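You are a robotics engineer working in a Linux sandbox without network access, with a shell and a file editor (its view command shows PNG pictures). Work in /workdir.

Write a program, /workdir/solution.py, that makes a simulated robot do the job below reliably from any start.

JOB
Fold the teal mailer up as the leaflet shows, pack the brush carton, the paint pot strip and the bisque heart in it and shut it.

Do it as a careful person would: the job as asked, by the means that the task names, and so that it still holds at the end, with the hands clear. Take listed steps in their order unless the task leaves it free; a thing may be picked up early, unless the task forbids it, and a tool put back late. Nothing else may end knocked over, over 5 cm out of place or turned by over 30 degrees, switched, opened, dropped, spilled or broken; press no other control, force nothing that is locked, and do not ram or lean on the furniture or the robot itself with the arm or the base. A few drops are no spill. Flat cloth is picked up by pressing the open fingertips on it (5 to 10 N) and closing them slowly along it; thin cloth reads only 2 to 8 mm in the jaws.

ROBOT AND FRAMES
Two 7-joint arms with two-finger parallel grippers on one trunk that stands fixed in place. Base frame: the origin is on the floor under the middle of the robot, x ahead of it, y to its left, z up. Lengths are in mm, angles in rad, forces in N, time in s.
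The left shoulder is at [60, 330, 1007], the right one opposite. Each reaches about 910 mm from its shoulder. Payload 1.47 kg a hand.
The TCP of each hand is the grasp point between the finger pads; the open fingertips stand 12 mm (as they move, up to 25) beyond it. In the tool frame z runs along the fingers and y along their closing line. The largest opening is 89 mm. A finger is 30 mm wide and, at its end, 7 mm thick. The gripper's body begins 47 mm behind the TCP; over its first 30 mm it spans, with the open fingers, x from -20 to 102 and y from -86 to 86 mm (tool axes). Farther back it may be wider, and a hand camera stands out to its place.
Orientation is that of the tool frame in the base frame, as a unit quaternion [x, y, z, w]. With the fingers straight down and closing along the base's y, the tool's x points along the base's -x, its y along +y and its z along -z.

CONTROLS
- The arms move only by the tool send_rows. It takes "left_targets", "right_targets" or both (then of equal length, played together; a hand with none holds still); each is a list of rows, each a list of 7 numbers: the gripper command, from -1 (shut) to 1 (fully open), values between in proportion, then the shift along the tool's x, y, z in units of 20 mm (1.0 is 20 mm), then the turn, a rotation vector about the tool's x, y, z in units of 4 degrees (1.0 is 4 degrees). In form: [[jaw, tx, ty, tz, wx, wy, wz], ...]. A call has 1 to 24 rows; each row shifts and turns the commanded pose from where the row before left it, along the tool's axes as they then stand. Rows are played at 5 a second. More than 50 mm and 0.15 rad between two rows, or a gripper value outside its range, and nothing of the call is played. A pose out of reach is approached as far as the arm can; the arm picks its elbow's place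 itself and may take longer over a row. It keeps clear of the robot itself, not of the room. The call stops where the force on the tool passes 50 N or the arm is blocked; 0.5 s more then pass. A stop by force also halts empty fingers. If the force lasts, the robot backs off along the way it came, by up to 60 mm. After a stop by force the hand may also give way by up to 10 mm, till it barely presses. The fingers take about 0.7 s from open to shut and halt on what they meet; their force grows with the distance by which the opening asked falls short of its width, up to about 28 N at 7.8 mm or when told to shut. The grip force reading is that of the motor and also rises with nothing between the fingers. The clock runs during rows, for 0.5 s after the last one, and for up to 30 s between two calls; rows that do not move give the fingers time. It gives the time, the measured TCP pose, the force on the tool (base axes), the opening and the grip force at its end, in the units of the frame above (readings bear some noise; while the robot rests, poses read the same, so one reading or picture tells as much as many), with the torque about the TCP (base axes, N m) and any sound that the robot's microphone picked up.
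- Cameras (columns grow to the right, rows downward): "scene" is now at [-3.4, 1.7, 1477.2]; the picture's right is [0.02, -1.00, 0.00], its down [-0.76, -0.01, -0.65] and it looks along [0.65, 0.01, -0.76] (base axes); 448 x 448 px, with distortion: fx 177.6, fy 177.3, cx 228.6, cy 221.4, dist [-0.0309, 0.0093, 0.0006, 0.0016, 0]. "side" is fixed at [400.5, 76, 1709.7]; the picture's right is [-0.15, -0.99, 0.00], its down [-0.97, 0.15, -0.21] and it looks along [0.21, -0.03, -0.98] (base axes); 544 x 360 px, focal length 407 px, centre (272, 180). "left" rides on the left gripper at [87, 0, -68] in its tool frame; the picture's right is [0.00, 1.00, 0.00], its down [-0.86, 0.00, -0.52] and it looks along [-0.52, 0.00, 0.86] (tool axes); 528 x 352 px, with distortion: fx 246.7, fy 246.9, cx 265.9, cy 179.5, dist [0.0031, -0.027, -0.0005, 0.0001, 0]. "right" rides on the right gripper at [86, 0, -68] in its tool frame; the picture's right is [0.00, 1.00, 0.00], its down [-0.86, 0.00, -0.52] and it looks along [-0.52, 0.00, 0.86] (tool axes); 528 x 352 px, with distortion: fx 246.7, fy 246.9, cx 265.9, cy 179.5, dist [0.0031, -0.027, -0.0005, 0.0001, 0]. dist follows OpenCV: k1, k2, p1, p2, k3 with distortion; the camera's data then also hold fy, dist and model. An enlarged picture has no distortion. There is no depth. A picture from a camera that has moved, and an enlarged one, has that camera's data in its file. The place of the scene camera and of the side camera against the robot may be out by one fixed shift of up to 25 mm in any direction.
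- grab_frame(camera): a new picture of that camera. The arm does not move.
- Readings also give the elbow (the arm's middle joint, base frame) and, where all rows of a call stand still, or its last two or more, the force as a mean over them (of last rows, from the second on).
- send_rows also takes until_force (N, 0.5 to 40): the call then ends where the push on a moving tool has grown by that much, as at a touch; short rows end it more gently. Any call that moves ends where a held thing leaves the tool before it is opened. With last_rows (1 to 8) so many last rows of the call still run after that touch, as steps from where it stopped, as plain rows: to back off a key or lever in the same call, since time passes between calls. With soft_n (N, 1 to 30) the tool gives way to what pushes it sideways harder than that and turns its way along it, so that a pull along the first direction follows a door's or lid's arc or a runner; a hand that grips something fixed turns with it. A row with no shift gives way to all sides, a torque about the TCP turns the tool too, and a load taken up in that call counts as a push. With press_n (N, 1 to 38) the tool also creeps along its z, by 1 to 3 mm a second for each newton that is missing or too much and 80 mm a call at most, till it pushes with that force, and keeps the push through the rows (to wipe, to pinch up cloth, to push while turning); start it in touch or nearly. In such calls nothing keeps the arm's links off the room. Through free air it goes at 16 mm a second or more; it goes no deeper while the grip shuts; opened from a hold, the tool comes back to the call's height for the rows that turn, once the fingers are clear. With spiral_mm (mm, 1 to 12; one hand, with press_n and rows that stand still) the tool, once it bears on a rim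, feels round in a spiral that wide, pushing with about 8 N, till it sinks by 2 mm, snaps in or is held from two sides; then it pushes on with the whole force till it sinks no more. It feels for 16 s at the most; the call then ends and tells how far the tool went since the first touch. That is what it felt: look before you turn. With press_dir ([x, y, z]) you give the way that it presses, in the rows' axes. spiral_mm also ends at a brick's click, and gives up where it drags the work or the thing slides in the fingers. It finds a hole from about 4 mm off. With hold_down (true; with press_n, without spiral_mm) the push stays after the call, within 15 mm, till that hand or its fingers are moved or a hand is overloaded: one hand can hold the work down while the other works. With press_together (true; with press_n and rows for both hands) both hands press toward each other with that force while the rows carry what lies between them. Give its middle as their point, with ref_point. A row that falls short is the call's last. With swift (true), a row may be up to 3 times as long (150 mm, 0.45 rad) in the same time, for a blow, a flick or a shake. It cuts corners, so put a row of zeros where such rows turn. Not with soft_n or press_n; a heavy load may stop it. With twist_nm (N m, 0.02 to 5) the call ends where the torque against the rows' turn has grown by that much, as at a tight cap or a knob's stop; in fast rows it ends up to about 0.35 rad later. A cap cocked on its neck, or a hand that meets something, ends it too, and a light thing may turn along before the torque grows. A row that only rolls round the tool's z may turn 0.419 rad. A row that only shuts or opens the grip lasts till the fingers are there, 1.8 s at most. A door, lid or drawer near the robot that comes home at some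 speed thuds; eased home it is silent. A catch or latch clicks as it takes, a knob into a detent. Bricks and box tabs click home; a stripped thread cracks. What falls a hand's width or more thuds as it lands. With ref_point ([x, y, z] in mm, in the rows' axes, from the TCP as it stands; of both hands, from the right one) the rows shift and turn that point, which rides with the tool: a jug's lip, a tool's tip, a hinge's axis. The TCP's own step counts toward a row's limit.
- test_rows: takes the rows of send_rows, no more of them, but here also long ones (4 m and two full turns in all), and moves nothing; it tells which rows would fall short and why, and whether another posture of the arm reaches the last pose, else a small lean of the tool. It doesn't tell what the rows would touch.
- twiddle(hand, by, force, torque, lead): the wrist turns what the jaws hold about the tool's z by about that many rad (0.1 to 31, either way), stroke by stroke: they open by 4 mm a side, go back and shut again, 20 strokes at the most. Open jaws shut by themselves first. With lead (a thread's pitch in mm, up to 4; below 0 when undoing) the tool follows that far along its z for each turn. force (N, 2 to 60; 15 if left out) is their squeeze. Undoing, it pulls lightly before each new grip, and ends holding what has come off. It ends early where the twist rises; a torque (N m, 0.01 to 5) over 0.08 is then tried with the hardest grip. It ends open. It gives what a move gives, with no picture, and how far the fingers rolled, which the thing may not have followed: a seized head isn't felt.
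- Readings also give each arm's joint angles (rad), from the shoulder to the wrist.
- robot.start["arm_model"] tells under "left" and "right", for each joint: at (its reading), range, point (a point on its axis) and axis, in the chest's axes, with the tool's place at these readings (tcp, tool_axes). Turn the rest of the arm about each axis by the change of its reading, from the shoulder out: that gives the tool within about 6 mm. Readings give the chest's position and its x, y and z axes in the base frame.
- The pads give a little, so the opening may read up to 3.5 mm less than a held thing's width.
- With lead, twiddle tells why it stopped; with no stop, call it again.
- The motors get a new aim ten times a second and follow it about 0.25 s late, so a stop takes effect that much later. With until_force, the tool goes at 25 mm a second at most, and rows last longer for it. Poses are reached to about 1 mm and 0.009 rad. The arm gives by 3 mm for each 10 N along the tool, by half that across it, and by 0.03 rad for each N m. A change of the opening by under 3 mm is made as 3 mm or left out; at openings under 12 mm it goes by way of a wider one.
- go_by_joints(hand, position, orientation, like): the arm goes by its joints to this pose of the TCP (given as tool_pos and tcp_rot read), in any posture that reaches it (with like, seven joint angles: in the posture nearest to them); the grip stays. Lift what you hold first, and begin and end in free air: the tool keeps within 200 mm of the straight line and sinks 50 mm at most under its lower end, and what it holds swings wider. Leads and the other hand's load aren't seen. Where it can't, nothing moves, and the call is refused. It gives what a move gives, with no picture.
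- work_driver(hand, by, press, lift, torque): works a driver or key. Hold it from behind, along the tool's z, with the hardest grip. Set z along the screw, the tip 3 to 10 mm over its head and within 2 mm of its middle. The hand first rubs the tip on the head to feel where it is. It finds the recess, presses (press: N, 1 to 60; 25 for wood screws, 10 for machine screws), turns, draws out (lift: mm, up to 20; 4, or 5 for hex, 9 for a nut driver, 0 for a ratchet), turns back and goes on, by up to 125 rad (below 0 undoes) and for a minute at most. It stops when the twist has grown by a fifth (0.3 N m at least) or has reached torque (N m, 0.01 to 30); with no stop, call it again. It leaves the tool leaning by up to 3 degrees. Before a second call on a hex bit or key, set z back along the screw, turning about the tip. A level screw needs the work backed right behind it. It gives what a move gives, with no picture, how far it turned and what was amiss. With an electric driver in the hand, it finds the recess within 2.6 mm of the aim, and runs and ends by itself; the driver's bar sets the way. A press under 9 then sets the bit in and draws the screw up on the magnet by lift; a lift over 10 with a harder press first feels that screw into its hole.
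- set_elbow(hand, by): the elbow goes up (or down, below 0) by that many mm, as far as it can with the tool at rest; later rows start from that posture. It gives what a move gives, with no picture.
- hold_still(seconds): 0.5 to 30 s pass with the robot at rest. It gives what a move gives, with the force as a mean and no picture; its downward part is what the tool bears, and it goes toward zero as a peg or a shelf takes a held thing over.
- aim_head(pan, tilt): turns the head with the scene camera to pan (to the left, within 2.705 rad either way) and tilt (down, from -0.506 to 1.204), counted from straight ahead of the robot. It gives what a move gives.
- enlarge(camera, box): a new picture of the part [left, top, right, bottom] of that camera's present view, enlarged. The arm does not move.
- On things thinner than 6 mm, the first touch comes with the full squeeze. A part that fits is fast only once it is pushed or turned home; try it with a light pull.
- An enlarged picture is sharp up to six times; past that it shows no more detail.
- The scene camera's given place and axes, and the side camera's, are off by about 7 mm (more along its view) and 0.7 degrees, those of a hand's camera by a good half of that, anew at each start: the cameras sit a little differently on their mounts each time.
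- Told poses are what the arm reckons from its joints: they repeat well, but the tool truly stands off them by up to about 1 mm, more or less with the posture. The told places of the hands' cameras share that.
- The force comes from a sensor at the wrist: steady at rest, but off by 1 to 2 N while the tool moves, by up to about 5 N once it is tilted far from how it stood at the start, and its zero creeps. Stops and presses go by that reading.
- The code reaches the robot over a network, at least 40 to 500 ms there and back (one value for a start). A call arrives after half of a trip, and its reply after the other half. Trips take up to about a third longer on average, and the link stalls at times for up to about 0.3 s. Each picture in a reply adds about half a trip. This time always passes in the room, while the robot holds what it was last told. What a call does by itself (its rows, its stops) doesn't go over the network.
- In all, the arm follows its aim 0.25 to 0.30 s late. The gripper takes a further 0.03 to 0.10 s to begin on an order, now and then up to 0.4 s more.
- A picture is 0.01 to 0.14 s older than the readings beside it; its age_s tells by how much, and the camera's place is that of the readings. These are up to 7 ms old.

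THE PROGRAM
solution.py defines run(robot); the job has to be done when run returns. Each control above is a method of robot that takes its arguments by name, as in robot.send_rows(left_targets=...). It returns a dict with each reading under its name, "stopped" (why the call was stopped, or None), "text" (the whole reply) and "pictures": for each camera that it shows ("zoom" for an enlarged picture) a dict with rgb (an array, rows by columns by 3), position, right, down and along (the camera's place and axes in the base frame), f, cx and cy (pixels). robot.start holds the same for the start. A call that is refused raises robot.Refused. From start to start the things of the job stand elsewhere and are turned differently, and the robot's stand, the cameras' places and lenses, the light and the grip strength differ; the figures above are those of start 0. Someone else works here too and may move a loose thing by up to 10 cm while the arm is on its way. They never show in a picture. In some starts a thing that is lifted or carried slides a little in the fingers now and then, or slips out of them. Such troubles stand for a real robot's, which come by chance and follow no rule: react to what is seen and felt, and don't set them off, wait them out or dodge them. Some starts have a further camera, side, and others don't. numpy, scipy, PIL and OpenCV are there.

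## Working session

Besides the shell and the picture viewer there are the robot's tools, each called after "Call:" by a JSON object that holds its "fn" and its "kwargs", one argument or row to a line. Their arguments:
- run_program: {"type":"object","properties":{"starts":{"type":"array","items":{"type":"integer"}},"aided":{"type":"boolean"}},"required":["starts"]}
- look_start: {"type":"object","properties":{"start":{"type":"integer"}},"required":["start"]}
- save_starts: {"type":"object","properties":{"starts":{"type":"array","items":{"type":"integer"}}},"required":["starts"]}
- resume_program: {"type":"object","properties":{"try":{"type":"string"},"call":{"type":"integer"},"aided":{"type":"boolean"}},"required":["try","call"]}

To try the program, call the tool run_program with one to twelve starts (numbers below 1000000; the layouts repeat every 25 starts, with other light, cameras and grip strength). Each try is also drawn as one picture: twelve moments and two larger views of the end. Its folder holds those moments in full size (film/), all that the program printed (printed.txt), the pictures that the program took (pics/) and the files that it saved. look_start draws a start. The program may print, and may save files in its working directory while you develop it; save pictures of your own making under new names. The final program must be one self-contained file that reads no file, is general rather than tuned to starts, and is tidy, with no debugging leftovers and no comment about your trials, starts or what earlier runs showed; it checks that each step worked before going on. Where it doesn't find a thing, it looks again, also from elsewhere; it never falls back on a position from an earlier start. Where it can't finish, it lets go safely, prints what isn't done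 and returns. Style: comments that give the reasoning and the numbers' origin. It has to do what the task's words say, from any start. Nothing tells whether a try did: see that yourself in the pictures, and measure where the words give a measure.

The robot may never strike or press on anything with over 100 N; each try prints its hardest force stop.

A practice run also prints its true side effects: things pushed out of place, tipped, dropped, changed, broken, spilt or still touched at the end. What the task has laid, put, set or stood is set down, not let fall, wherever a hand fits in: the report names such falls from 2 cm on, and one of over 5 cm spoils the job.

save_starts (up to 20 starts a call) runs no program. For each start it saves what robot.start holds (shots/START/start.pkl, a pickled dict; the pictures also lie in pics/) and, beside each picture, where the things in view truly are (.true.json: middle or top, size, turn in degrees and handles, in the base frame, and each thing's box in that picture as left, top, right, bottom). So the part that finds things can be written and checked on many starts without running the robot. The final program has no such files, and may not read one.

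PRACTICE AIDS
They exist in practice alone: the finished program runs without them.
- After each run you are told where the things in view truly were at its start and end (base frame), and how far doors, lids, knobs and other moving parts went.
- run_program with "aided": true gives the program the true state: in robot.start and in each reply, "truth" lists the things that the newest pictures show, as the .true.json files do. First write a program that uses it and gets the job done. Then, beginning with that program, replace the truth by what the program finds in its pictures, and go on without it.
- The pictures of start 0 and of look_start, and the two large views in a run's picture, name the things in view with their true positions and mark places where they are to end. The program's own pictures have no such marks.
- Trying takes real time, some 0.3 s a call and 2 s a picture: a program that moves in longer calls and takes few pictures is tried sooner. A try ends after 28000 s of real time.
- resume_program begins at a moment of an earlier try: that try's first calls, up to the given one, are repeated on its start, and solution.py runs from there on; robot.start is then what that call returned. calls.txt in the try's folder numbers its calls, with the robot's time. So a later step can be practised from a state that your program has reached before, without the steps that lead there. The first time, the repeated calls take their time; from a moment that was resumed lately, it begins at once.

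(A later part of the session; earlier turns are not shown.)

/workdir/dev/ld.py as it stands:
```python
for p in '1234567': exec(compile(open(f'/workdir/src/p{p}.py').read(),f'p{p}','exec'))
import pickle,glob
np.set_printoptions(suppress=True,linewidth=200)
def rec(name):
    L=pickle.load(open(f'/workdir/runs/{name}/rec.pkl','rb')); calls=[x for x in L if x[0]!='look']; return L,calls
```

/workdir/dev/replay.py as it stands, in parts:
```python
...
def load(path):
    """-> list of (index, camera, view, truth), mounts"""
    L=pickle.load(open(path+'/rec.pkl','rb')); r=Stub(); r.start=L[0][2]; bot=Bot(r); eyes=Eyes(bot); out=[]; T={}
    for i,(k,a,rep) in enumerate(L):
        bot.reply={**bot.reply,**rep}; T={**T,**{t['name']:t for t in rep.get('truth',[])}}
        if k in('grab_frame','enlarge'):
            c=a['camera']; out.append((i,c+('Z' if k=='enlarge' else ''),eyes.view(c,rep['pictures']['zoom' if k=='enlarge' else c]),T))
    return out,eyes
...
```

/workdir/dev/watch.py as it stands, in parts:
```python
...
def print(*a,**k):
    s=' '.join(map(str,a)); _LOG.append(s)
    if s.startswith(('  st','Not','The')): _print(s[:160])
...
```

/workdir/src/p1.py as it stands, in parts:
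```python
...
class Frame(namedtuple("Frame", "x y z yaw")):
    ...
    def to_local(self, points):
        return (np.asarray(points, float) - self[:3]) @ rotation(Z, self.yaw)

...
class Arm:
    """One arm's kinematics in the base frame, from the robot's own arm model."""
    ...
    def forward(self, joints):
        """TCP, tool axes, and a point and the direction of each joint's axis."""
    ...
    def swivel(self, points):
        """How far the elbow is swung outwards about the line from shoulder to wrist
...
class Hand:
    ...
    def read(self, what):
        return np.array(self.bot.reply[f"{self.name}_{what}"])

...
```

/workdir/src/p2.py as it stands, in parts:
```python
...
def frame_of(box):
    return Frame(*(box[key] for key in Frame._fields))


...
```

```bash
cd /workdir && cat > /tmp/a.py <<'E'
exec(open('/workdir/dev/ld.py').read())
import sys
for name in ['051_start2','051_start0','051_start7','051_start10','051_start18','051_start24','050_start12']:
    try: L,C=rec(name)
    except Exception as e: print(name,e); continue
    n=0;first=None
    for x in L:
        if x[0]=='look':
            if x[1].get('who')=='fold_lid_flaps' and first is None: first=n; box=x[1]['box']
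        else: n+=1
    if first is None: print(name,'none'); continue
    F=frame_of(box); print(name,np.round(F,1),round(box['back'],1),round(box['lid'],1))
    for i in range(first+5,first+25):
        k,a,r=C[i]
        if 'left_tool_pos' in r and (i-first) in (5,9,10,11,12,13,14,19,20,21,22,23,24):
            f=lambda s:(np.round(F.to_local(r[s+'_tool_pos'])),np.round(r[s+'_force']),r[s+'_grip_width'],r[s+'_gripper_force'],np.round(r[s+'_wrist_torque'],2))
            print(' ',i-first,'L',*f('left'),'R',*f('right'),(r.get('stopped') or '')[:60])
E
python3 /tmp/a.py
```

```text
051_start2 [593.7 158.6 749.5   0.7] 90.0 -5.4
  5 L [ 49.  73. 105.] [-1. -0. -1.] 3.2 18.6 [-0.08 -0.02  0.02] R [ -23. -220.  265.] [ 0. -1.  0.] 0.0 17.8 [0.06 0.04 0.05] 
  9 L [ 49.  73. 105.] [-3.  1. -0.] 4.0 19.7 [ 0.   -0.06 -0.38] R [  42. -121.  108.] [ 3. -2.  2.] 0.0 17.9 [0.   0.05 0.03] 
  10 L [ 50.  77. 105.] [-3.  5. -0.] 5.5 20.7 [-0.1  -0.03 -0.49] R [  27. -108.  107.] [ 3. -6.  0.] 0.0 18.0 [-0.04  0.04  0.08] 
  11 L [ 50.  76. 105.] [-2.  4. -0.] 6.0 20.8 [-0.1  -0.05 -0.33] R [  42. -106.  106.] [ 2. -5.  0.] 34.5 0.1 [-0.04  0.01  0.13] 
  12 L [ 49.  76. 105.] [-3.  4. -0.] 6.5 21.5 [-0.09 -0.04 -0.44] R [ 43. -91. 106.] [ 3. -5.  1.] 30.5 0.1 [-0.01  0.04  0.12] 
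  13 L [ 52.  83. 105.] [-1. 12.  1.] 6.5 21.6 [-0.32  0.06 -0.39] R [ 50. -85. 106.] [  2. -13.   2.] 18.5 0.1 [0.01 0.02 0.32] 
  14 L [ 53.  85. 105.] [-1. 14.  0.] 4.8 19.8 [-0.34  0.14 -0.3 ] R [ 53. -84. 106.] [  0. -16.   4.] 0.0 16.3 [-0.01  0.13  0.31] 
  19 L [ 40. 120. 105.] [ 0.  1. -0.] 0.0 17.9 [-0.1   0.01  0.05] R [ 48. -73. 105.] [ 1. -2.  1.] 0.0 16.0 [-0.02  0.05  0.14] 
  20 L [ 25. 105. 107.] [-0.  4. -0.] 0.0 17.9 [-0.11  0.01 -0.04] R [ 49. -75. 106.] [ 1. -4.  1.] 0.0 16.1 [0.01 0.06 0.18] 
  21 L [ 41. 102. 106.] [ 0.  0. -0.] 34.5 0.1 [-0.05  0.    0.03] R [ 48. -73. 105.] [ 1. -2.  1.] 0.0 16.1 [-0.03  0.05  0.1 ] 
  22 L [ 42.  87. 106.] [-0.  0. -0.] 29.2 0.0 [-0.06 -0.01  0.05] R [ 48. -73. 105.] [ 1. -1.  1.] 0.0 15.9 [-0.02  0.05  0.1 ] 
  23 L [ 46.  76. 105.] [-0.  0. -0.] 18.8 0.0 [-0.06 -0.02  0.07] R [ 48. -73. 105.] [ 1. -1.  1.] 0.0 15.6 [-0.03  0.04  0.08] 
  24 L [ 49.  72. 104.] [-1. -0. -0.] 0.0 18.3 [-0.02 -0.02  0.09] R [ 48. -73. 105.] [ 1. -1.  1.] 0.0 16.0 [-0.02  0.03  0.06] 
051_start0 [593.7 164.9 750.1  -0.3] 90.1 -6.0
  5 L [ 51.  73. 105.] [-1.  0.  0.] 2.7 25.0 [-0.11 -0.04  0.  ] R [ -19. -220.  264.] [ 0.  0. -0.] 0.0 22.8 [0.01 0.04 0.04] 
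  9 L [ 51.  73. 105.] [-0. -0. -0.] 2.7 25.1 [-0.16 -0.06  0.03] R [  86. -123.  110.] [ 1. -0. -0.] 0.0 22.7 [0.03 0.05 0.07] 
  10 L [ 51.  74. 105.] [-3.  1. -0.] 3.6 25.7 [-0.15 -0.06 -0.37] R [  47. -120.  106.] [ 3. -1.  1.] 0.0 23.1 [0.   0.06 0.06] 
  11 L [ 51.  76. 105.] [-4.  5.  0.] 4.4 25.5 [-0.03 -0.08 -0.53] R [  32. -108.  107.] [ 3. -5.  0.] 0.0 22.6 [ 0.1   0.05 -0.02] 
  12 L [ 52.  74. 105.] [ 1.  2. -0.] 2.7 25.1 [-0.18 -0.02  0.14] R [  44. -103.  106.] [-1. -1. -0.] 34.0 0.7 [0.04 0.03 0.12] 
  13 L [ 51.  74. 105.] [-0.  2. -0.] 2.7 24.3 [-0.19 -0.05  0.04] R [ 46. -87. 106.] [ 0. -2. -0.] 29.2 0.2 [0.   0.04 0.08] 
  14 L [ 52.  73. 105.] [ 0.  1. -0.] 2.7 25.2 [-0.2  -0.05  0.12] R [ 49. -75. 106.] [-0. -1. -0.] 19.1 0.2 [0.02 0.05 0.09] 
  19 L [ 80. 125. 110.] [-0.  0. -0.] 0.0 23.0 [-0.06 -0.02  0.02] R [ 52. -73. 105.] [ 0.  0. -0.] 7.6 28.1 [0.01 0.01 0.06] 
  20 L [ 41. 120. 106.] [1. 1. 0.] 0.0 22.5 [-0.11 -0.02  0.06] R [ 51. -73. 105.] [-1. -0. -0.] 7.6 27.6 [0.03 0.02 0.4 ] 
  21 L [ 25. 104. 107.] [1. 2. 0.] 0.0 22.3 [-0.12 -0.04  0.1 ] R [ 52. -73. 105.] [-1. -1. -0.] 7.6 28.1 [0.03 0.02 0.33] 
  22 L [ 41. 105. 106.] [-1.  2.  0.] 34.4 0.2 [-0.1  -0.03  0.  ] R [ 52. -73. 105.] [ 1. -2. -0.] 7.6 28.4 [0.06 0.   0.06] 
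  23 L [ 41.  86. 106.] [-0.  2. -0.] 30.9 0.1 [-0.07 -0.03  0.01] R [ 52. -73. 105.] [ 1. -2. -0.] 7.6 27.8 [ 0.01 -0.01  0.07] 
  24 L [ 46.  74. 106.] [-1.  2. -0.] 19.1 0.0 [-0.1  -0.03  0.01] R [ 52. -73. 105.] [ 1. -2. -0.] 7.6 28.0 [0.02 0.01 0.01] 
051_start7 [598.2 158.2 749.6   0.7] 90.5 -2.2
  5 L [ 47.  74. 105.] [ 0. -0.  0.] 3.2 24.5 [-0.02 -0.01 -0.03] R [ -22. -220.  264.] [ 0.  2. -2.] 0.0 22.6 [0.05 0.05 0.04] 
  9 L [ 47.  74. 105.] [ 0. -1.  0.] 2.9 24.9 [-0.03  0.   -0.05] R [  79. -123.  112.] [-0.  2. -2.] 0.0 22.7 [0.15 0.03 0.01] 
  10 L [ 46.  74. 106.] [-2.  0. -0.] 3.5 25.0 [-0.15 -0.02 -0.48] R [  41. -121.  106.] [ 3.  2. -1.] 0.0 23.0 [ 0.18  0.04 -0.01] 
  11 L [ 47.  77. 106.] [-3.  4.  2.] 4.5 25.7 [-0.1  -0.01 -0.59] R [  26. -108.  106.] [ 3. -2. -2.] 0.0 22.5 [ 0.21  0.05 -0.02] 
  12 L [ 47.  76. 105.] [-2.  3.  0.] 3.5 25.5 [-0.18  0.   -0.31] R [  40. -106.  105.] [ 1. -1. -2.] 34.9 0.1 [0.14 0.05 0.05] 
  13 L [ 49.  78. 106.] [0. 4. 1.] 2.9 24.7 [-0.18  0.01 -0.05] R [ 40. -91. 104.] [-0. -2. -4.] 30.4 0.7 [0.24 0.03 0.02] 
  14 L [ 47.  74. 106.] [ 1.  1. -0.] 2.9 25.0 [-0.11 -0.01  0.07] R [ 44. -76. 105.] [-1.  2. -2.] 19.5 0.3 [0.2  0.02 0.06] 
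  19 L [ 77. 124. 112.] [ 0. -0. -1.] 0.0 19.6 [-0.09  0.02 -0.04] R [ 47. -73. 105.] [ 0.  2. -2.] 7.7 27.7 [0.22 0.01 0.02] 
  20 L [ 37. 119. 106.] [ 2. -0. -0.] 0.0 19.8 [-0.02  0.02 -0.01] R [ 47. -73. 105.] [-2.  2. -2.] 7.7 27.7 [0.07 0.   0.35] 
  21 L [ 21. 104. 106.] [ 2.  1. -1.] 0.0 19.3 [-0.05  0.02  0.01] R [ 47. -74. 105.] [-2.  1. -2.] 7.7 28.3 [ 0.15 -0.02  0.28] 
  22 L [ 37. 104. 105.] [-1.  1. -0.] 34.9 0.2 [-0.06 -0.01 -0.01] R [ 48. -74. 105.] [ 0.  1. -2.] 7.7 28.1 [ 0.23 -0.01  0.02] 
  23 L [ 38.  88. 105.] [-0.  1. -1.] 28.8 0.6 [-0.02  0.02 -0.11] R [ 47. -74. 105.] [ 1.  1. -2.] 7.7 28.1 [ 0.19  0.01 -0.03] 
  24 L [ 42.  77. 106.] [ 0.  2. -1.] 17.9 0.1 [-0.07  0.01 -0.05] R [ 47. -74. 105.] [ 0. -0. -2.] 7.7 28.1 [0.22 0.01 0.06] 
051_start10 [573.3  84.6 750.3   0.4] 90.0 -5.4
  5 L [ 49.  73. 105.] [-0. -0.  0.] 3.3 24.7 [ 0.02 -0.03 -0.03] R [ -22. -220.  264.] [ 0. -0.  0.] 0.0 20.6 [0.03 0.   0.04] 
  9 L [ 50.  73. 105.] [-0. -0. -0.] 3.0 24.6 [-0.07 -0.02 -0.01] R [  81. -124.  110.] [ 0. -1. -0.] 0.0 20.9 [0.06 0.01 0.06] 
  10 L [ 49.  73. 105.] [-3.  1.  0.] 3.7 25.0 [ 0.02 -0.02 -0.48] R [  42. -120.  107.] [ 3. -2.  1.] 0.0 20.7 [0.07 0.03 0.03] 
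  11 L [ 49.  76. 105.] [-3.  5.  1.] 4.4 25.4 [ 0.11 -0.04 -0.63] R [  28. -107.  108.] [ 3. -6.  0.] 0.0 20.6 [ 0.09  0.03 -0.01] 
  12 L [ 51.  75. 104.] [-1.  2.  0.] 3.3 24.6 [-0.07  0.03 -0.28] R [  41. -105.  107.] [ 1. -3.  1.] 34.8 0.3 [0.1  0.03 0.08] 
  13 L [ 52.  77. 105.] [-0.  3.  0.] 3.3 25.6 [-0.1   0.03 -0.11] R [ 42. -89. 106.] [-0. -4. -0.] 30.0 0.2 [0.12 0.02 0.06] 
  14 L [ 50.  74. 105.] [0. 1. 0.] 3.0 24.5 [-0.04  0.    0.01] R [ 45. -75. 106.] [-1. -2. -0.] 19.2 0.8 [ 0.08 -0.02  0.06] 
  19 L [ 81. 124. 110.] [-0. -0.  0.] 0.0 20.5 [0.03 0.   0.01] R [ 48. -73. 105.] [ 0. -0. -0.] 7.8 27.5 [ 0.08 -0.03  0.06] 
  20 L [ 41. 120. 106.] [2. 0. 0.] 0.0 20.7 [-0.02  0.01  0.02] R [ 48. -73. 105.] [-2. -1.  0.] 7.8 27.5 [ 0.04 -0.05  0.42] 
  21 L [ 25. 105. 107.] [ 2.  1. -0.] 0.0 21.1 [-0.04  0.01  0.05] R [ 48. -73. 105.] [-2. -2.  0.] 7.8 27.5 [ 0.05 -0.03  0.38] 
  22 L [ 40. 104. 106.] [-0.  1.  0.] 33.7 0.5 [ 0.    0.   -0.04] R [ 49. -73. 105.] [ 1. -2. -0.] 7.8 28.0 [ 0.06 -0.04  0.02] 
  23 L [ 41.  88. 106.] [-0.  2. -1.] 29.6 0.4 [-0.08  0.01 -0.05] R [ 49. -73. 105.] [ 1. -3. -0.] 7.8 27.5 [ 0.07 -0.04  0.06] 
  24 L [ 45.  77. 106.] [-0.  2. -1.] 19.2 0.1 [-0.05  0.01 -0.06] R [ 49. -73. 105.] [ 1. -3.  0.] 7.8 28.0 [ 0.04 -0.03  0.01] 
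051_start18 [570.3  83.8 750.    0.7] 90.8 -7.0
  5 L [ 50.  73. 105.] [-1.  0.  0.] 2.9 25.0 [ 0.03 -0.09  0.11] R [ -23. -220.  264.] [-0. -0. -1.] 0.0 22.6 [ 0.11 -0.04 -0.06] 
  9 L [ 50.  73. 105.] [-1.  0.  0.] 2.9 25.9 [ 0.01 -0.08  0.08] R [  84. -123.  109.] [-0. -1. -1.] 0.0 22.8 [ 0.13 -0.02 -0.07] 
  10 L [ 49.  74. 105.] [-4.  1.  0.] 3.5 24.7 [ 0.14 -0.11 -0.37] R [  45. -120.  107.] [ 2. -3.  1.] 0.0 22.6 [ 0.08 -0.03 -0.16] 
  11 L [ 50.  77. 104.] [-4.  6.  1.] 4.5 25.7 [ 0.23 -0.14 -0.45] R [  30. -108.  108.] [ 3. -5. -1.] 0.0 23.1 [ 0.21 -0.01 -0.15] 
  12 L [ 50.  76. 104.] [-2.  4.  0.] 3.2 25.1 [-0.15 -0.06 -0.13] R [  44. -105.  106.] [ 0. -4. -0.] 35.2 0.5 [ 0.18  0.03 -0.04] 
  13 L [ 52.  77. 104.] [-1.  5.  0.] 3.2 24.6 [-0.22 -0.03  0.07] R [ 44. -90. 105.] [-1. -4. -1.] 31.2 0.4 [ 0.15 -0.02 -0.07] 
  14 L [ 50.  74. 105.] [-0.  2.  0.] 2.9 25.6 [-0.09 -0.09  0.22] R [ 47. -75. 105.] [-2. -1. -1.] 19.2 0.2 [ 0.14 -0.05 -0.13] 
  19 L [ 80. 126. 109.] [-1.  0.  0.] 0.0 21.1 [ 0.04 -0.04  0.11] R [ 50. -72. 105.] [-0. -0. -1.] 7.7 28.2 [ 0.12 -0.06 -0.06] 
  20 L [ 40. 119. 106.] [1. 0. 0.] 0.0 21.3 [-0.05 -0.06  0.16] R [ 50. -72. 105.] [-2. -0. -1.] 7.7 27.4 [ 0.07 -0.04  0.3 ] 
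  21 L [ 24. 103. 108.] [ 1.  2. -0.] 0.0 21.4 [ 0.   -0.03  0.12] R [ 50. -73. 105.] [-2. -2. -1.] 7.7 27.5 [ 0.11 -0.05  0.16] 
  22 L [ 40. 102. 106.] [-2.  1. -0.] 33.9 0.7 [ 0.02 -0.07  0.11] R [ 51. -73. 105.] [ 0. -2. -1.] 7.7 27.6 [ 0.07 -0.05 -0.08] 
  23 L [ 41.  87. 106.] [-1.  2. -0.] 28.8 0.3 [ 0.04 -0.03  0.05] R [ 50. -73. 105.] [-0. -2. -1.] 7.7 28.4 [ 0.09 -0.06 -0.11] 
  24 L [ 45.  76. 106.] [-1.  3.  0.] 18.4 0.8 [ 0.01 -0.05  0.08] R [ 51. -73. 105.] [-0. -3. -1.] 7.7 28.0 [ 0.14 -0.07 -0.1 ] 
051_start24 [593.7 160.2 750.1   0.1] 90.4 -5.6
  5 L [ 50.  73. 106.] [-0.  0. -1.] 3.3 24.7 [-0.11 -0.08 -0.02] R [ -21. -220.  264.] [0. 0. 0.] 0.0 22.4 [0.   0.03 0.05] 
  9 L [ 50.  73. 106.] [-1. -1.  2.] 3.0 25.2 [-0.1  -0.07  0.05] R [  83. -123.  111.] [0. 0. 0.] 0.0 23.0 [-0.02  0.01  0.05] 
  10 L [ 49.  74. 106.] [-3.  1.  3.] 3.7 25.4 [-0.27 -0.1  -0.39] R [  44. -120.  107.] [ 3. -2.  1.] 0.0 22.9 [0.02 0.04 0.06] 
  11 L [ 49.  75. 106.] [-3.  2.  3.] 4.1 25.1 [-0.07 -0.07 -0.51] R [  28. -107.  108.] [ 3. -4.  0.] 0.0 22.9 [ 0.03  0.01 -0.05] 
  12 L [ 51.  76. 105.] [0. 2. 2.] 3.0 24.6 [-0.28 -0.05  0.05] R [  42. -103.  106.] [-1. -2. -0.] 33.7 1.1 [0.05 0.   0.07] 
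  13 L [ 51.  76. 105.] [-0.  2.  2.] 3.0 24.9 [-0.26 -0.08  0.04] R [ 44. -87. 106.] [ 0. -2.  0.] 29.2 0.2 [-0.01  0.    0.06] 
  14 L [ 51.  76. 105.] [0. 2. 3.] 3.0 24.7 [-0.16 -0.05  0.07] R [ 48. -75. 105.] [-0. -1.  0.] 19.2 0.2 [-0.02  0.01  0.1 ] 
  19 L [ 80. 125. 111.] [-1.  0. -1.] 0.0 20.1 [-0.06 -0.07  0.05] R [ 51. -72. 105.] [0. 0. 3.] 7.0 27.5 [ 0.03 -0.06  0.05] 
  20 L [ 40. 121. 107.] [2. 1. 0.] 0.0 20.4 [-0.11 -0.04  0.05] R [ 49. -71. 105.] [-1. -1.  3.] 7.0 27.2 [ 0.25 -0.03  0.27] 
  21 L [ 24. 105. 107.] [ 1.  2. -2.] 0.0 20.2 [-0.07 -0.05  0.03] R [ 49. -71. 105.] [-1. -0.  3.] 7.0 28.1 [0.1  0.02 0.29] 
  22 L [ 40. 105. 106.] [-1.  1. -1.] 34.0 0.4 [-0.1  -0.07  0.01] R [ 51. -72. 105.] [1. 0. 3.] 7.0 27.0 [0.07 0.   0.06] 
  23 L [ 42.  90. 106.] [ 1.  3. -2.] 29.6 1.0 [-0.13 -0.04 -0.06] R [ 52. -75. 105.] [-1. -3.  3.] 7.0 27.9 [ 0.03 -0.03  0.04] 
  24 L [ 46.  76. 106.] [ 0.  2. -1.] 19.6 1.3 [-0.08 -0.07  0.04] R [ 51. -74. 105.] [-0. -3.  3.] 7.0 27.5 [0.1  0.   0.17] 
050_start12 [572.2 112.1 749.5   0.1] 89.4 -4.9
  5 L [ 51.  73. 105.] [-0.  0.  0.] 2.8 24.5 [ 0.   -0.02 -0.06] R [ -20. -220.  264.] [1. 0. 0.] 0.0 23.0 [-0.05  0.1   0.18] 
  9 L [ 50.  73. 105.] [-2.  1.  0.] 3.6 25.4 [-0.05 -0.05 -0.44] R [  44. -121.  107.] [ 4. -1.  2.] 0.0 22.9 [-0.04  0.09  0.22] 
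  10 L [ 50.  76. 105.] [-3.  5.  2.] 4.8 25.4 [ 0.09 -0.08 -0.62] R [  29. -108.  107.] [ 5. -6.  1.] 0.0 22.6 [-0.03  0.09  0.14] 
  11 L [ 51.  75. 105.] [-1.  3.  1.] 3.2 25.2 [-0.07 -0.04 -0.3 ] R [  43. -105.  105.] [ 2. -3.  0.] 35.2 0.1 [-0.04  0.08  0.19] 
  12 L [ 53.  77. 105.] [0. 5. 1.] 3.2 25.1 [-0.16 -0.02 -0.08] R [ 43. -91. 105.] [ 1. -5.  1.] 30.8 1.2 [-0.04  0.07  0.23] 
  13 L [ 51.  73. 105.] [1. 1. 0.] 2.8 24.9 [-0.05  0.02  0.07] R [ 46. -76. 106.] [ 0. -1.  0.] 18.8 0.4 [0.01 0.07 0.27] stopped in row 3 (right hand): the held thing left the tool;
  14 L [ 51.  73. 105.] [1. 1. 0.] 2.8 25.1 [0.01 0.   0.04] R [ 46. -75. 106.] [ 0. -1.  0.] 18.8 1.0 [-0.04  0.06  0.21] 
  19 L [ 81. 125. 111.] [0. 0. 0.] 0.0 18.7 [ 0.02 -0.01 -0.05] R [ 50. -73. 105.] [1. 0. 1.] 7.6 28.4 [-0.13  0.02  0.2 ] 
  20 L [ 42. 121. 107.] [2. 1. 1.] 0.0 19.6 [ 0.03 -0.01 -0.02] R [ 49. -73. 105.] [-1. -1.  1.] 7.6 27.8 [-0.07  0.06  0.57] 
  21 L [ 25. 105. 108.] [ 2.  2. -0.] 0.0 18.7 [ 0.04 -0.02  0.  ] R [ 50. -73. 105.] [-0. -2.  1.] 7.6 27.9 [-0.06  0.04  0.51] 
  22 L [ 41. 104. 106.] [-0.  2.  0.] 34.4 0.2 [-0.01 -0.01 -0.07] R [ 50. -74. 105.] [ 1. -2.  1.] 7.6 28.0 [-0.02  0.04  0.26] 
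  23 L [ 42.  86. 106.] [-1.  2.  0.] 28.0 1.1 [-0.01 -0.02 -0.06] R [ 50. -73. 105.] [ 2. -2.  0.] 7.6 28.4 [-0.04  0.06  0.14] 
  24 L [ 47.  75. 107.] [-0.  2.  0.] 19.2 0.1 [ 0.03 -0.02 -0.08] R [ 50. -74. 105.] [ 2. -2.  0.] 7.6 28.0 [-0.05  0.06  0.19] 
```

```bash
cd /workdir && cat > /tmp/a.py <<'E'
exec(open('/workdir/dev/ld.py').read())
import sys
for name in ['051_start0','051_start7','051_start24','050_start12']:
    L,C=rec(name)
    n=0;first=None
    for x in L:
        if x[0]=='look':
            if x[1].get('who')=='fold_lid_flaps' and first is None: first=n; box=x[1]['box']
        else: n+=1
    F=frame_of(box); print(name,np.round(F,1),round(box['back'],1),round(box['lid'],1))
    for i in range(first+28,first+38):
        k,a,r=C[i]
        if 'left_tool_pos' in r:
            f=lambda s:(np.round(F.to_local(r[s+'_tool_pos'])),np.round(r[s+'_force']),r[s+'_grip_width'],r[s+'_gripper_force'],np.round(r[s+'_wrist_torque'],2))
            print(' ',i-first,'L',*f('left')[:3],'R',*f('right'),(r.get('stopped') or '')[:60])
# grip strengths
for name in ['051_start%d'%k for k in (0,2,3,7,10,18,22,24)]+['050_start12']:
    L,C=rec(name)
    print(name,[max(r[s+'_gripper_force'] for k,a,r in C if 'left_tool_pos' in r) for s in ('left','right')])
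E
python3 /tmp/a.py
```

```text
051_start0 [593.7 164.9 750.1  -0.3] 90.1 -6.0
  28 L [ 50. 158. 128.] [-0.  0. -0.] 60.1 R [ 52. -73. 105.] [ 0. -0. -0.] 7.6 28.1 [0.05 0.02 0.09] 
  29 L [ 89.  77. 249.] [-0.  0. -0.] 0.0 R [ 52. -72. 105.] [ 1.  1. -0.] 7.6 28.2 [0.02 0.   0.07] 
  30 L [ 99.  19. 195.] [-0.  0.  0.] 0.0 R [ 52. -73. 105.] [ 1.  0. -0.] 7.6 28.0 [-0.01  0.03  0.09] 
  31 L [ 48.  19. 197.] [ 6.  1. -0.] 0.0 R [ 48. -70. 105.] [-6. -1.  0.] 7.6 27.5 [ 0.01 -0.42  0.6 ] 
  32 L [ 23.  17. 172.] [ 2. -0.  5.] 0.0 R [ 49. -71. 105.] [-2.  1. -0.] 7.6 27.7 [-0.02 -0.12  0.41] 
  33 L [ 23.  17. 172.] [ 2. -0.  5.] 0.0 R [ 49. -71. 105.] [-2.  1. -0.] 7.6 27.4 [-0.01 -0.12  0.41] 
  34 L [ 45.  17. 196.] [-0.  0.  0.] 0.0 R [ 52. -73. 105.] [ 0.  0. -0.] 7.6 27.7 [0.04 0.01 0.05] 
  35 L [ 53.  17. 250.] [-0.  0.  0.] 0.0 R [ 52. -72. 105.] [ 0.  0. -0.] 7.6 27.6 [0.06 0.02 0.06] 
  36 L [ 20. 178. 263.] [-0.  0.  0.] 0.0 R [ 52. -72. 105.] [ 0.  0. -0.] 7.6 28.3 [ 0.05 -0.01  0.03] 
  37 L [ 20. 177. 263.] [-0.  0.  0.] 0.0 R [ 27. -70. 106.] [ 0.  0. -0.] 57.5 0.5 [-0.02  0.03  0.05] 
051_start7 [598.2 158.2 749.6   0.7] 90.5 -2.2
  28 L [ 46. 159. 129.] [ 0. -1. -1.] 60.2 R [ 47. -73. 105.] [-0.  2. -2.] 7.7 28.2 [ 0.18 -0.01  0.01] 
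  29 L [ 76.  77. 252.] [ 0. -0. -0.] 0.0 R [ 47. -73. 105.] [-0.  2. -2.] 7.7 27.7 [ 0.19 -0.01  0.02] 
  30 L [ 89.  17. 199.] [ 0. -0.  0.] 0.0 R [ 47. -73. 105.] [ 0.  2. -2.] 7.7 27.9 [0.23 0.   0.05] 
  31 L [ 37.  19. 197.] [ 6.  0. -0.] 0.0 R [ 43. -71. 105.] [-6.  1. -2.] 7.7 28.5 [ 0.18 -0.39  0.55] 
  32 L [ 16.  17. 172.] [3. 0. 5.] 0.0 R [ 44. -71. 105.] [-3.  3. -3.] 7.7 27.7 [ 0.28 -0.13  0.4 ] 
  33 L [ 15.  17. 171.] [2. 0. 5.] 0.0 R [ 44. -71. 105.] [-3.  3. -3.] 7.7 27.9 [ 0.26 -0.13  0.36] 
  34 L [ 36.  17. 195.] [ 0. -0. -0.] 0.0 R [ 47. -74. 105.] [-0.  2. -2.] 7.7 27.7 [0.18 0.02 0.07] 
  35 L [ 38.  17. 250.] [ 0. -0. -1.] 0.0 R [ 47. -73. 105.] [-0.  2. -2.] 7.7 28.1 [0.23 0.01 0.04] 
  36 L [ 10. 179. 262.] [ 0. -0.  0.] 0.0 R [ 47. -73. 105.] [-0.  2. -2.] 7.7 27.6 [0.21 0.   0.02] 
  37 L [ 10. 178. 261.] [ 0. -0. -0.] 0.0 R [ 21. -71. 104.] [ 0.  2. -2.] 57.6 0.9 [0.2  0.02 0.01] 
051_start24 [593.7 160.2 750.1   0.1] 90.4 -5.6
  28 L [ 51. 159. 129.] [-0. -0. -1.] 59.9 R [ 51. -72. 105.] [ 0. -1.  3.] 7.0 28.0 [0.12 0.01 0.09] 
  29 L [ 86.  75. 249.] [-0.  0. -1.] 0.0 R [ 51. -72. 105.] [0. 0. 3.] 7.0 27.6 [0.11 0.   0.06] 
  30 L [ 96.  17. 196.] [-0.  0. -0.] 0.0 R [ 51. -72. 105.] [ 0. -0.  3.] 7.0 27.8 [ 0.13 -0.02  0.09] 
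  31 L [ 44.  17. 196.] [ 6.  1. -1.] 0.0 R [ 47. -70. 105.] [-5. -2.  4.] 7.0 28.0 [ 0.11 -0.44  0.57] 
  32 L [ 21.  16. 172.] [2. 1. 4.] 0.0 R [ 48. -70. 105.] [-2.  1.  3.] 7.0 27.8 [ 0.1  -0.16  0.47] 
  33 L [ 21.  15. 172.] [1. 1. 4.] 0.0 R [ 48. -70. 105.] [-1.  1.  3.] 7.0 27.8 [ 0.11 -0.15  0.46] 
  34 L [ 43.  16. 196.] [-0.  0. -1.] 0.0 R [ 50. -71. 105.] [0. 2. 2.] 7.0 27.8 [0.14 0.01 0.07] 
  35 L [ 48.  16. 251.] [-0.  0. -1.] 0.0 R [ 50. -71. 105.] [0. 1. 3.] 7.0 27.7 [0.12 0.   0.07] 
  36 L [ 20. 177. 263.] [-0.  0. -0.] 0.0 R [ 51. -72. 105.] [-0.  0.  3.] 7.0 27.9 [0.14 0.05 0.07] 
  37 L [ 20. 177. 263.] [-0.  0. -1.] 0.0 R [ 25. -70. 105.] [ 0.  0. -0.] 58.5 0.0 [0.01 0.   0.04] 
050_start12 [572.2 112.1 749.5   0.1] 89.4 -4.9
  28 L [ 53. 159. 129.] [0. 0. 0.] 60.0 R [ 50. -73. 105.] [ 2. -1.  0.] 7.6 27.3 [-0.07  0.08  0.24] 
  29 L [ 87.  74. 250.] [0. 0. 0.] 0.0 R [ 50. -73. 105.] [ 2. -0.  1.] 7.6 28.4 [-0.09  0.05  0.26] 
  30 L [ 97.  15. 197.] [ 0. -0.  1.] 0.0 R [ 50. -73. 105.] [ 2. -0.  1.] 7.6 28.1 [-0.12  0.05  0.23] 
  31 L [ 46.  19. 197.] [ 7.  1. -0.] 0.0 R [ 45. -70. 105.] [-5. -1.  1.] 7.6 28.1 [-0.07 -0.39  0.78] 
  32 L [ 22.  16. 172.] [3. 1. 6.] 0.0 R [ 47. -71. 105.] [-2.  1.  1.] 7.6 28.0 [-0.11 -0.07  0.56] 
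  33 L [ 21.  16. 172.] [2. 1. 5.] 0.0 R [ 47. -71. 105.] [-2.  1.  1.] 7.6 28.0 [-0.11 -0.08  0.56] 
  34 L [ 44.  17. 196.] [0. 0. 0.] 0.0 R [ 50. -73. 105.] [ 1. -0.  0.] 7.6 27.9 [0.03 0.07 0.27] 
  35 L [ 50.  17. 249.] [0. 0. 0.] 0.0 R [ 50. -73. 105.] [ 1. -0.  0.] 7.6 28.4 [0.03 0.05 0.25] 
  36 L [ 21. 178. 262.] [ 0. -0.  0.] 0.0 R [ 50. -73. 105.] [ 2. -1.  0.] 7.6 27.8 [0.02 0.04 0.25] 
  37 L [ 21. 178. 262.] [0. 0. 0.] 0.0 R [ 24. -70. 106.] [ 2. -0.  0.] 58.4 0.2 [-0.05  0.08  0.23] 
051_start0 [28.2, 28.5]
051_start2 [22.0, 22.1]
051_start3 [27.3, 23.7]
051_start7 [28.2, 28.8]
051_start10 [27.8, 28.4]
051_start18 [27.9, 28.4]
051_start22 [28.1, 24.1]
051_start24 [28.0, 28.1]
050_start12 [27.9, 28.8]
```

```bash
cd /workdir && cat > /tmp/a.py <<'E'
exec(open('/workdir/dev/ld.py').read())
import sys
for name in ['051_start3','051_start22','051_start0','051_start7']:
    L,C=rec(name)
    st=pickle.load(open(f'shots/3/start.pkl','rb')) if C[0][0]!='start' else C[0][2]
    arm=Arm(st,'right')
    print(name)
    n=0; best=[]
    for i,(k,a,r) in enumerate(C):
        if 'right_joint angles' in r:
            q=np.array(r['right_joint angles']); tcp,T,P,A=arm.forward(q)
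            if 'blocked' in (r.get('stopped') or '') or P[5][2]<930:
                print(i,np.round(tcp),'sw',round(arm.swivel(P)[0]),'E',np.round(P[3]),'P4',np.round(P[4]),'W',np.round(P[5]),'P6',np.round(P[6]),(r.get('stopped') or '')[:80])
E
python3 /tmp/a.py | cut -c1-220 | awk 'NR<=200' | grep -E "start|blocked|^2[2-5][0-9]" | head -70; cat shots/3/pics/000_scene.true.json | python3 -c "
import json,sys
for t in json.load(sys.stdin):
    if 'mailer' not in t['name']: print(t)"
```

```text
051_start3
241 [465.  64. 859.] sw 59 E [ 325. -414. 1113.] P4 [ 297. -123.  920.] W [ 297. -123.  920.] P6 [403. -60. 915.] 
242 [465.  64. 859.] sw 59 E [ 325. -414. 1113.] P4 [ 297. -122.  920.] W [ 297. -122.  920.] P6 [404. -60. 915.] 
243 [476.  86. 797.] sw 64 E [ 347. -388. 1057.] P4 [307. -99. 861.] W [307. -99. 861.] P6 [414. -39. 854.] 
244 [446. 142. 781.] sw 67 E [ 356. -327. 1033.] P4 [276. -41. 846.] W [276. -41. 846.] P6 [384.  18. 836.] 
245 [497. 135. 775.] sw 65 E [ 356. -340. 1035.] P4 [328. -49. 840.] W [328. -49. 840.] P6 [435.  11. 833.] stopped in row 12 (right hand): the arm was blocked (forearm on something outsid
246 [460.  61. 810.] sw 63 E [ 339. -407. 1076.] P4 [ 291. -124.  873.] W [ 291. -124.  873.] P6 [398. -63. 867.] 
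276 [495. 135. 776.] sw 65 E [ 356. -340. 1034.] P4 [326. -48. 840.] W [326. -48. 840.] P6 [433.  11. 833.] stopped in row 12 (right hand): the arm was blocked (forearm on something outsid
307 [488. 138. 779.] sw 65 E [ 356. -336. 1038.] P4 [318. -46. 842.] W [318. -46. 842.] P6 [425.  14. 835.] stopped in row 13 (right hand): the arm was blocked (forearm on something outsid
338 [499. 136. 777.] sw 65 E [ 356. -339. 1036.] P4 [329. -48. 842.] W [329. -48. 842.] P6 [436.  12. 834.] stopped in row 12 (right hand): the arm was blocked (forearm on something outsid
339 [496. 136. 777.] sw 65 E [ 356. -338. 1037.] P4 [327. -47. 842.] W [327. -47. 842.] P6 [434.  12. 834.] stopped in row 2 (right hand): the arm was blocked (forearm on something outside
051_start22
252 [467.  68. 859.] sw 59 E [ 326. -412. 1112.] P4 [ 301. -120.  920.] W [ 301. -120.  920.] P6 [407. -57. 915.] 
253 [467.  68. 859.] sw 59 E [ 326. -413. 1112.] P4 [ 301. -120.  920.] W [ 301. -120.  920.] P6 [407. -57. 915.] 
254 [477.  91. 799.] sw 65 E [ 348. -386. 1056.] P4 [310. -96. 862.] W [310. -96. 862.] P6 [417. -34. 855.] 
255 [446. 145. 779.] sw 67 E [ 356. -326. 1034.] P4 [279. -40. 844.] W [279. -40. 844.] P6 [386.  20. 835.] 
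256 [488. 136. 778.] sw 65 E [ 356. -338. 1037.] P4 [320. -49. 842.] W [320. -49. 842.] P6 [427.  12. 834.] stopped in row 12 (right hand): the arm was blocked (forearm on something outsid
257 [451.  61. 812.] sw 63 E [ 339. -405. 1078.] P4 [ 283. -124.  875.] W [ 283. -124.  875.] P6 [389. -63. 868.] 
287 [488. 135. 777.] sw 65 E [ 356. -339. 1039.] P4 [320. -50. 842.] W [320. -50. 842.] P6 [427.  11. 835.] stopped in row 12 (right hand): the arm was blocked (forearm on something outsid
318 [488. 135. 778.] sw 65 E [ 356. -341. 1038.] P4 [320. -51. 843.] W [320. -51. 843.] P6 [427.  10. 835.] stopped in row 12 (right hand): the arm was blocked (forearm on something outsid
349 [496. 135. 776.] sw 65 E [ 356. -340. 1037.] P4 [327. -50. 842.] W [327. -50. 842.] P6 [434.  11. 834.] stopped in row 12 (right hand): the arm was blocked (forearm on something outsid
051_start0
235 [488.  19. 859.] sw 60 E [ 305. -464. 1111.] P4 [ 322. -169.  921.] W [ 322. -169.  921.] P6 [ 428. -106.  916.] 
236 [487.  20. 859.] sw 61 E [ 305. -464. 1110.] P4 [ 322. -169.  921.] W [ 322. -169.  921.] P6 [ 427. -106.  915.] 
237 [498.  42. 799.] sw 66 E [ 333. -439. 1055.] P4 [ 332. -144.  864.] W [ 332. -144.  864.] P6 [439. -83. 855.] 
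238 [466.  97. 780.] sw 67 E [ 352. -378. 1038.] P4 [300. -89. 845.] W [300. -89. 845.] P6 [406. -28. 836.] 
239 [536. 133. 781.] sw 65 E [ 356. -352. 1031.] P4 [369. -54. 844.] W [369. -54. 844.] P6 [476.   8. 837.] 
240 [536. 133. 781.] sw 65 E [ 356. -352. 1031.] P4 [369. -54. 844.] W [369. -54. 844.] P6 [476.   8. 837.] 
241 [513.  83. 781.] sw 67 E [ 348. -399. 1035.] P4 [ 346. -103.  846.] W [ 346. -103.  846.] P6 [453. -42. 837.] 
242 [497.  42. 799.] sw 65 E [ 333. -438. 1057.] P4 [ 331. -145.  863.] W [ 331. -145.  863.] P6 [438. -84. 855.] 
246 [502.  39. 800.] sw 65 E [ 331. -442. 1057.] P4 [ 337. -149.  864.] W [ 337. -149.  864.] P6 [443. -86. 856.] 
247 [612.  28. 780.] sw 70 E [ 334. -446. 1014.] P4 [ 448. -161.  843.] W [ 448. -161.  843.] P6 [554. -97. 836.] 
248 [564.  49. 781.] sw 68 E [ 338. -434. 1027.] P4 [ 398. -139.  846.] W [ 398. -139.  846.] P6 [505. -77. 837.] 
249 [559.  69. 781.] sw 67 E [ 345. -415. 1028.] P4 [ 395. -119.  845.] W [ 395. -119.  845.] P6 [501. -56. 837.] 
250 [586.  76. 781.] sw 68 E [ 347. -408. 1020.] P4 [ 423. -113.  844.] W [ 423. -113.  844.] P6 [528. -50. 837.] 
251 [594.  96. 781.] sw 68 E [ 352. -388. 1018.] P4 [430. -94. 843.] W [430. -94. 843.] P6 [536. -30. 837.] 
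252 [597.  95. 781.] sw 68 E [ 352. -388. 1017.] P4 [433. -94. 844.] W [433. -94. 844.] P6 [539. -31. 837.] 
253 [597.  96. 781.] sw 68 E [ 352. -388. 1017.] P4 [433. -94. 844.] W [433. -94. 844.] P6 [539. -31. 837.] 
254 [595.  96. 781.] sw 68 E [ 352. -388. 1018.] P4 [431. -94. 843.] W [431. -94. 843.] P6 [536. -30. 837.] 
255 [575.  63. 781.] sw 68 E [ 344. -419. 1024.] P4 [ 411. -126.  843.] W [ 411. -126.  843.] P6 [517. -63. 837.] 
256 [501.  40. 800.] sw 65 E [ 332. -442. 1057.] P4 [ 335. -148.  864.] W [ 335. -148.  864.] P6 [441. -86. 856.] 
051_start7
226 [492.  16. 859.] sw 62 E [ 303. -470. 1106.] P4 [ 326. -171.  922.] W [ 326. -171.  922.] P6 [ 433. -109.  915.] 
227 [491.  17. 859.] sw 62 E [ 303. -470. 1106.] P4 [ 326. -171.  922.] W [ 326. -171.  922.] P6 [ 432. -109.  915.] 
228 [503.  38. 799.] sw 67 E [ 331. -445. 1051.] P4 [ 336. -147.  865.] W [ 336. -147.  865.] P6 [443. -87. 855.] 
229 [471.  94. 779.] sw 68 E [ 351. -385. 1034.] P4 [305. -91. 846.] W [305. -91. 846.] P6 [412. -31. 835.] 
230 [540. 130. 780.] sw 66 E [ 356. -356. 1029.] P4 [374. -58. 844.] W [374. -58. 844.] P6 [480.   4. 837.] 
231 [540. 129. 779.] sw 66 E [ 356. -356. 1029.] P4 [374. -58. 843.] W [374. -58. 843.] P6 [480.   4. 836.] 
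232 [517.  80. 779.] sw 67 E [ 348. -403. 1032.] P4 [ 351. -106.  845.] W [ 351. -106.  845.] P6 [457. -45. 835.] 
233 [502.  38. 798.] sw 66 E [ 332. -442. 1055.] P4 [ 336. -148.  863.] W [ 336. -148.  863.] P6 [442. -87. 854.] 
237 [503.  38. 799.] sw 66 E [ 331. -442. 1056.] P4 [ 337. -149.  863.] W [ 337. -149.  863.] P6 [443. -87. 855.] 
238 [614.  25. 780.] sw 70 E [ 333. -448. 1014.] P4 [ 448. -163.  843.] W [ 448. -163.  843.] P6 [ 554. -100.  837.] 
239 [565.  46. 780.] sw 69 E [ 338. -436. 1025.] P4 [ 398. -140.  846.] W [ 398. -140.  846.] P6 [505. -79. 836.] 
240 [561.  67. 779.] sw 68 E [ 344. -417. 1025.] P4 [ 395. -120.  845.] W [ 395. -120.  845.] P6 [502. -58. 836.] 
241 [590.  72. 781.] sw 68 E [ 347. -410. 1019.] P4 [ 424. -115.  845.] W [ 424. -115.  845.] P6 [530. -53. 836.] 
242 [597.  93. 780.] sw 68 E [ 351. -390. 1016.] P4 [431. -95. 843.] W [431. -95. 843.] P6 [537. -33. 836.] 
243 [600.  92. 780.] sw 68 E [ 351. -390. 1015.] P4 [435. -96. 843.] W [435. -96. 843.] P6 [541. -34. 836.] 
244 [599.  93. 781.] sw 68 E [ 351. -391. 1015.] P4 [435. -96. 844.] W [435. -96. 844.] P6 [541. -33. 836.] 
245 [597.  94. 781.] sw 68 E [ 352. -388. 1017.] P4 [431. -93. 844.] W [431. -93. 844.] P6 [537. -32. 837.] 
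246 [578.  61. 780.] sw 68 E [ 343. -420. 1023.] P4 [ 412. -126.  843.] W [ 412. -126.  843.] P6 [518. -65. 836.] 
247 [504.  38. 799.] sw 66 E [ 331. -444. 1053.] P4 [ 337. -149.  863.] W [ 337. -149.  863.] P6 [444. -88. 854.] 
251 [492.  16. 869.] sw 59 E [ 299. -466. 1119.] P4 [ 328. -174.  926.] W [ 328. -174.  926.] P6 [ 432. -109.  925.] 
258 [480. -36. 794.] sw 42 E [ 282. -438. 1173.] P4 [ 331. -213.  909.] W [ 331. -213.  909.] P6 [ 430. -142.  887.] 
259 [480. -36. 794.] sw 42 E [ 281. -438. 1174.] P4 [ 331. -213.  909.] W [ 331. -213.  909.] P6 [ 429. -142.  887.] Traceback (most recent call last):
  File "<string>", line 4, in <module>
    if 'mailer' not in t['name']: print(t)
                       ~^^^^^^^^
TypeError: string indices must be integers, not 'str'
```

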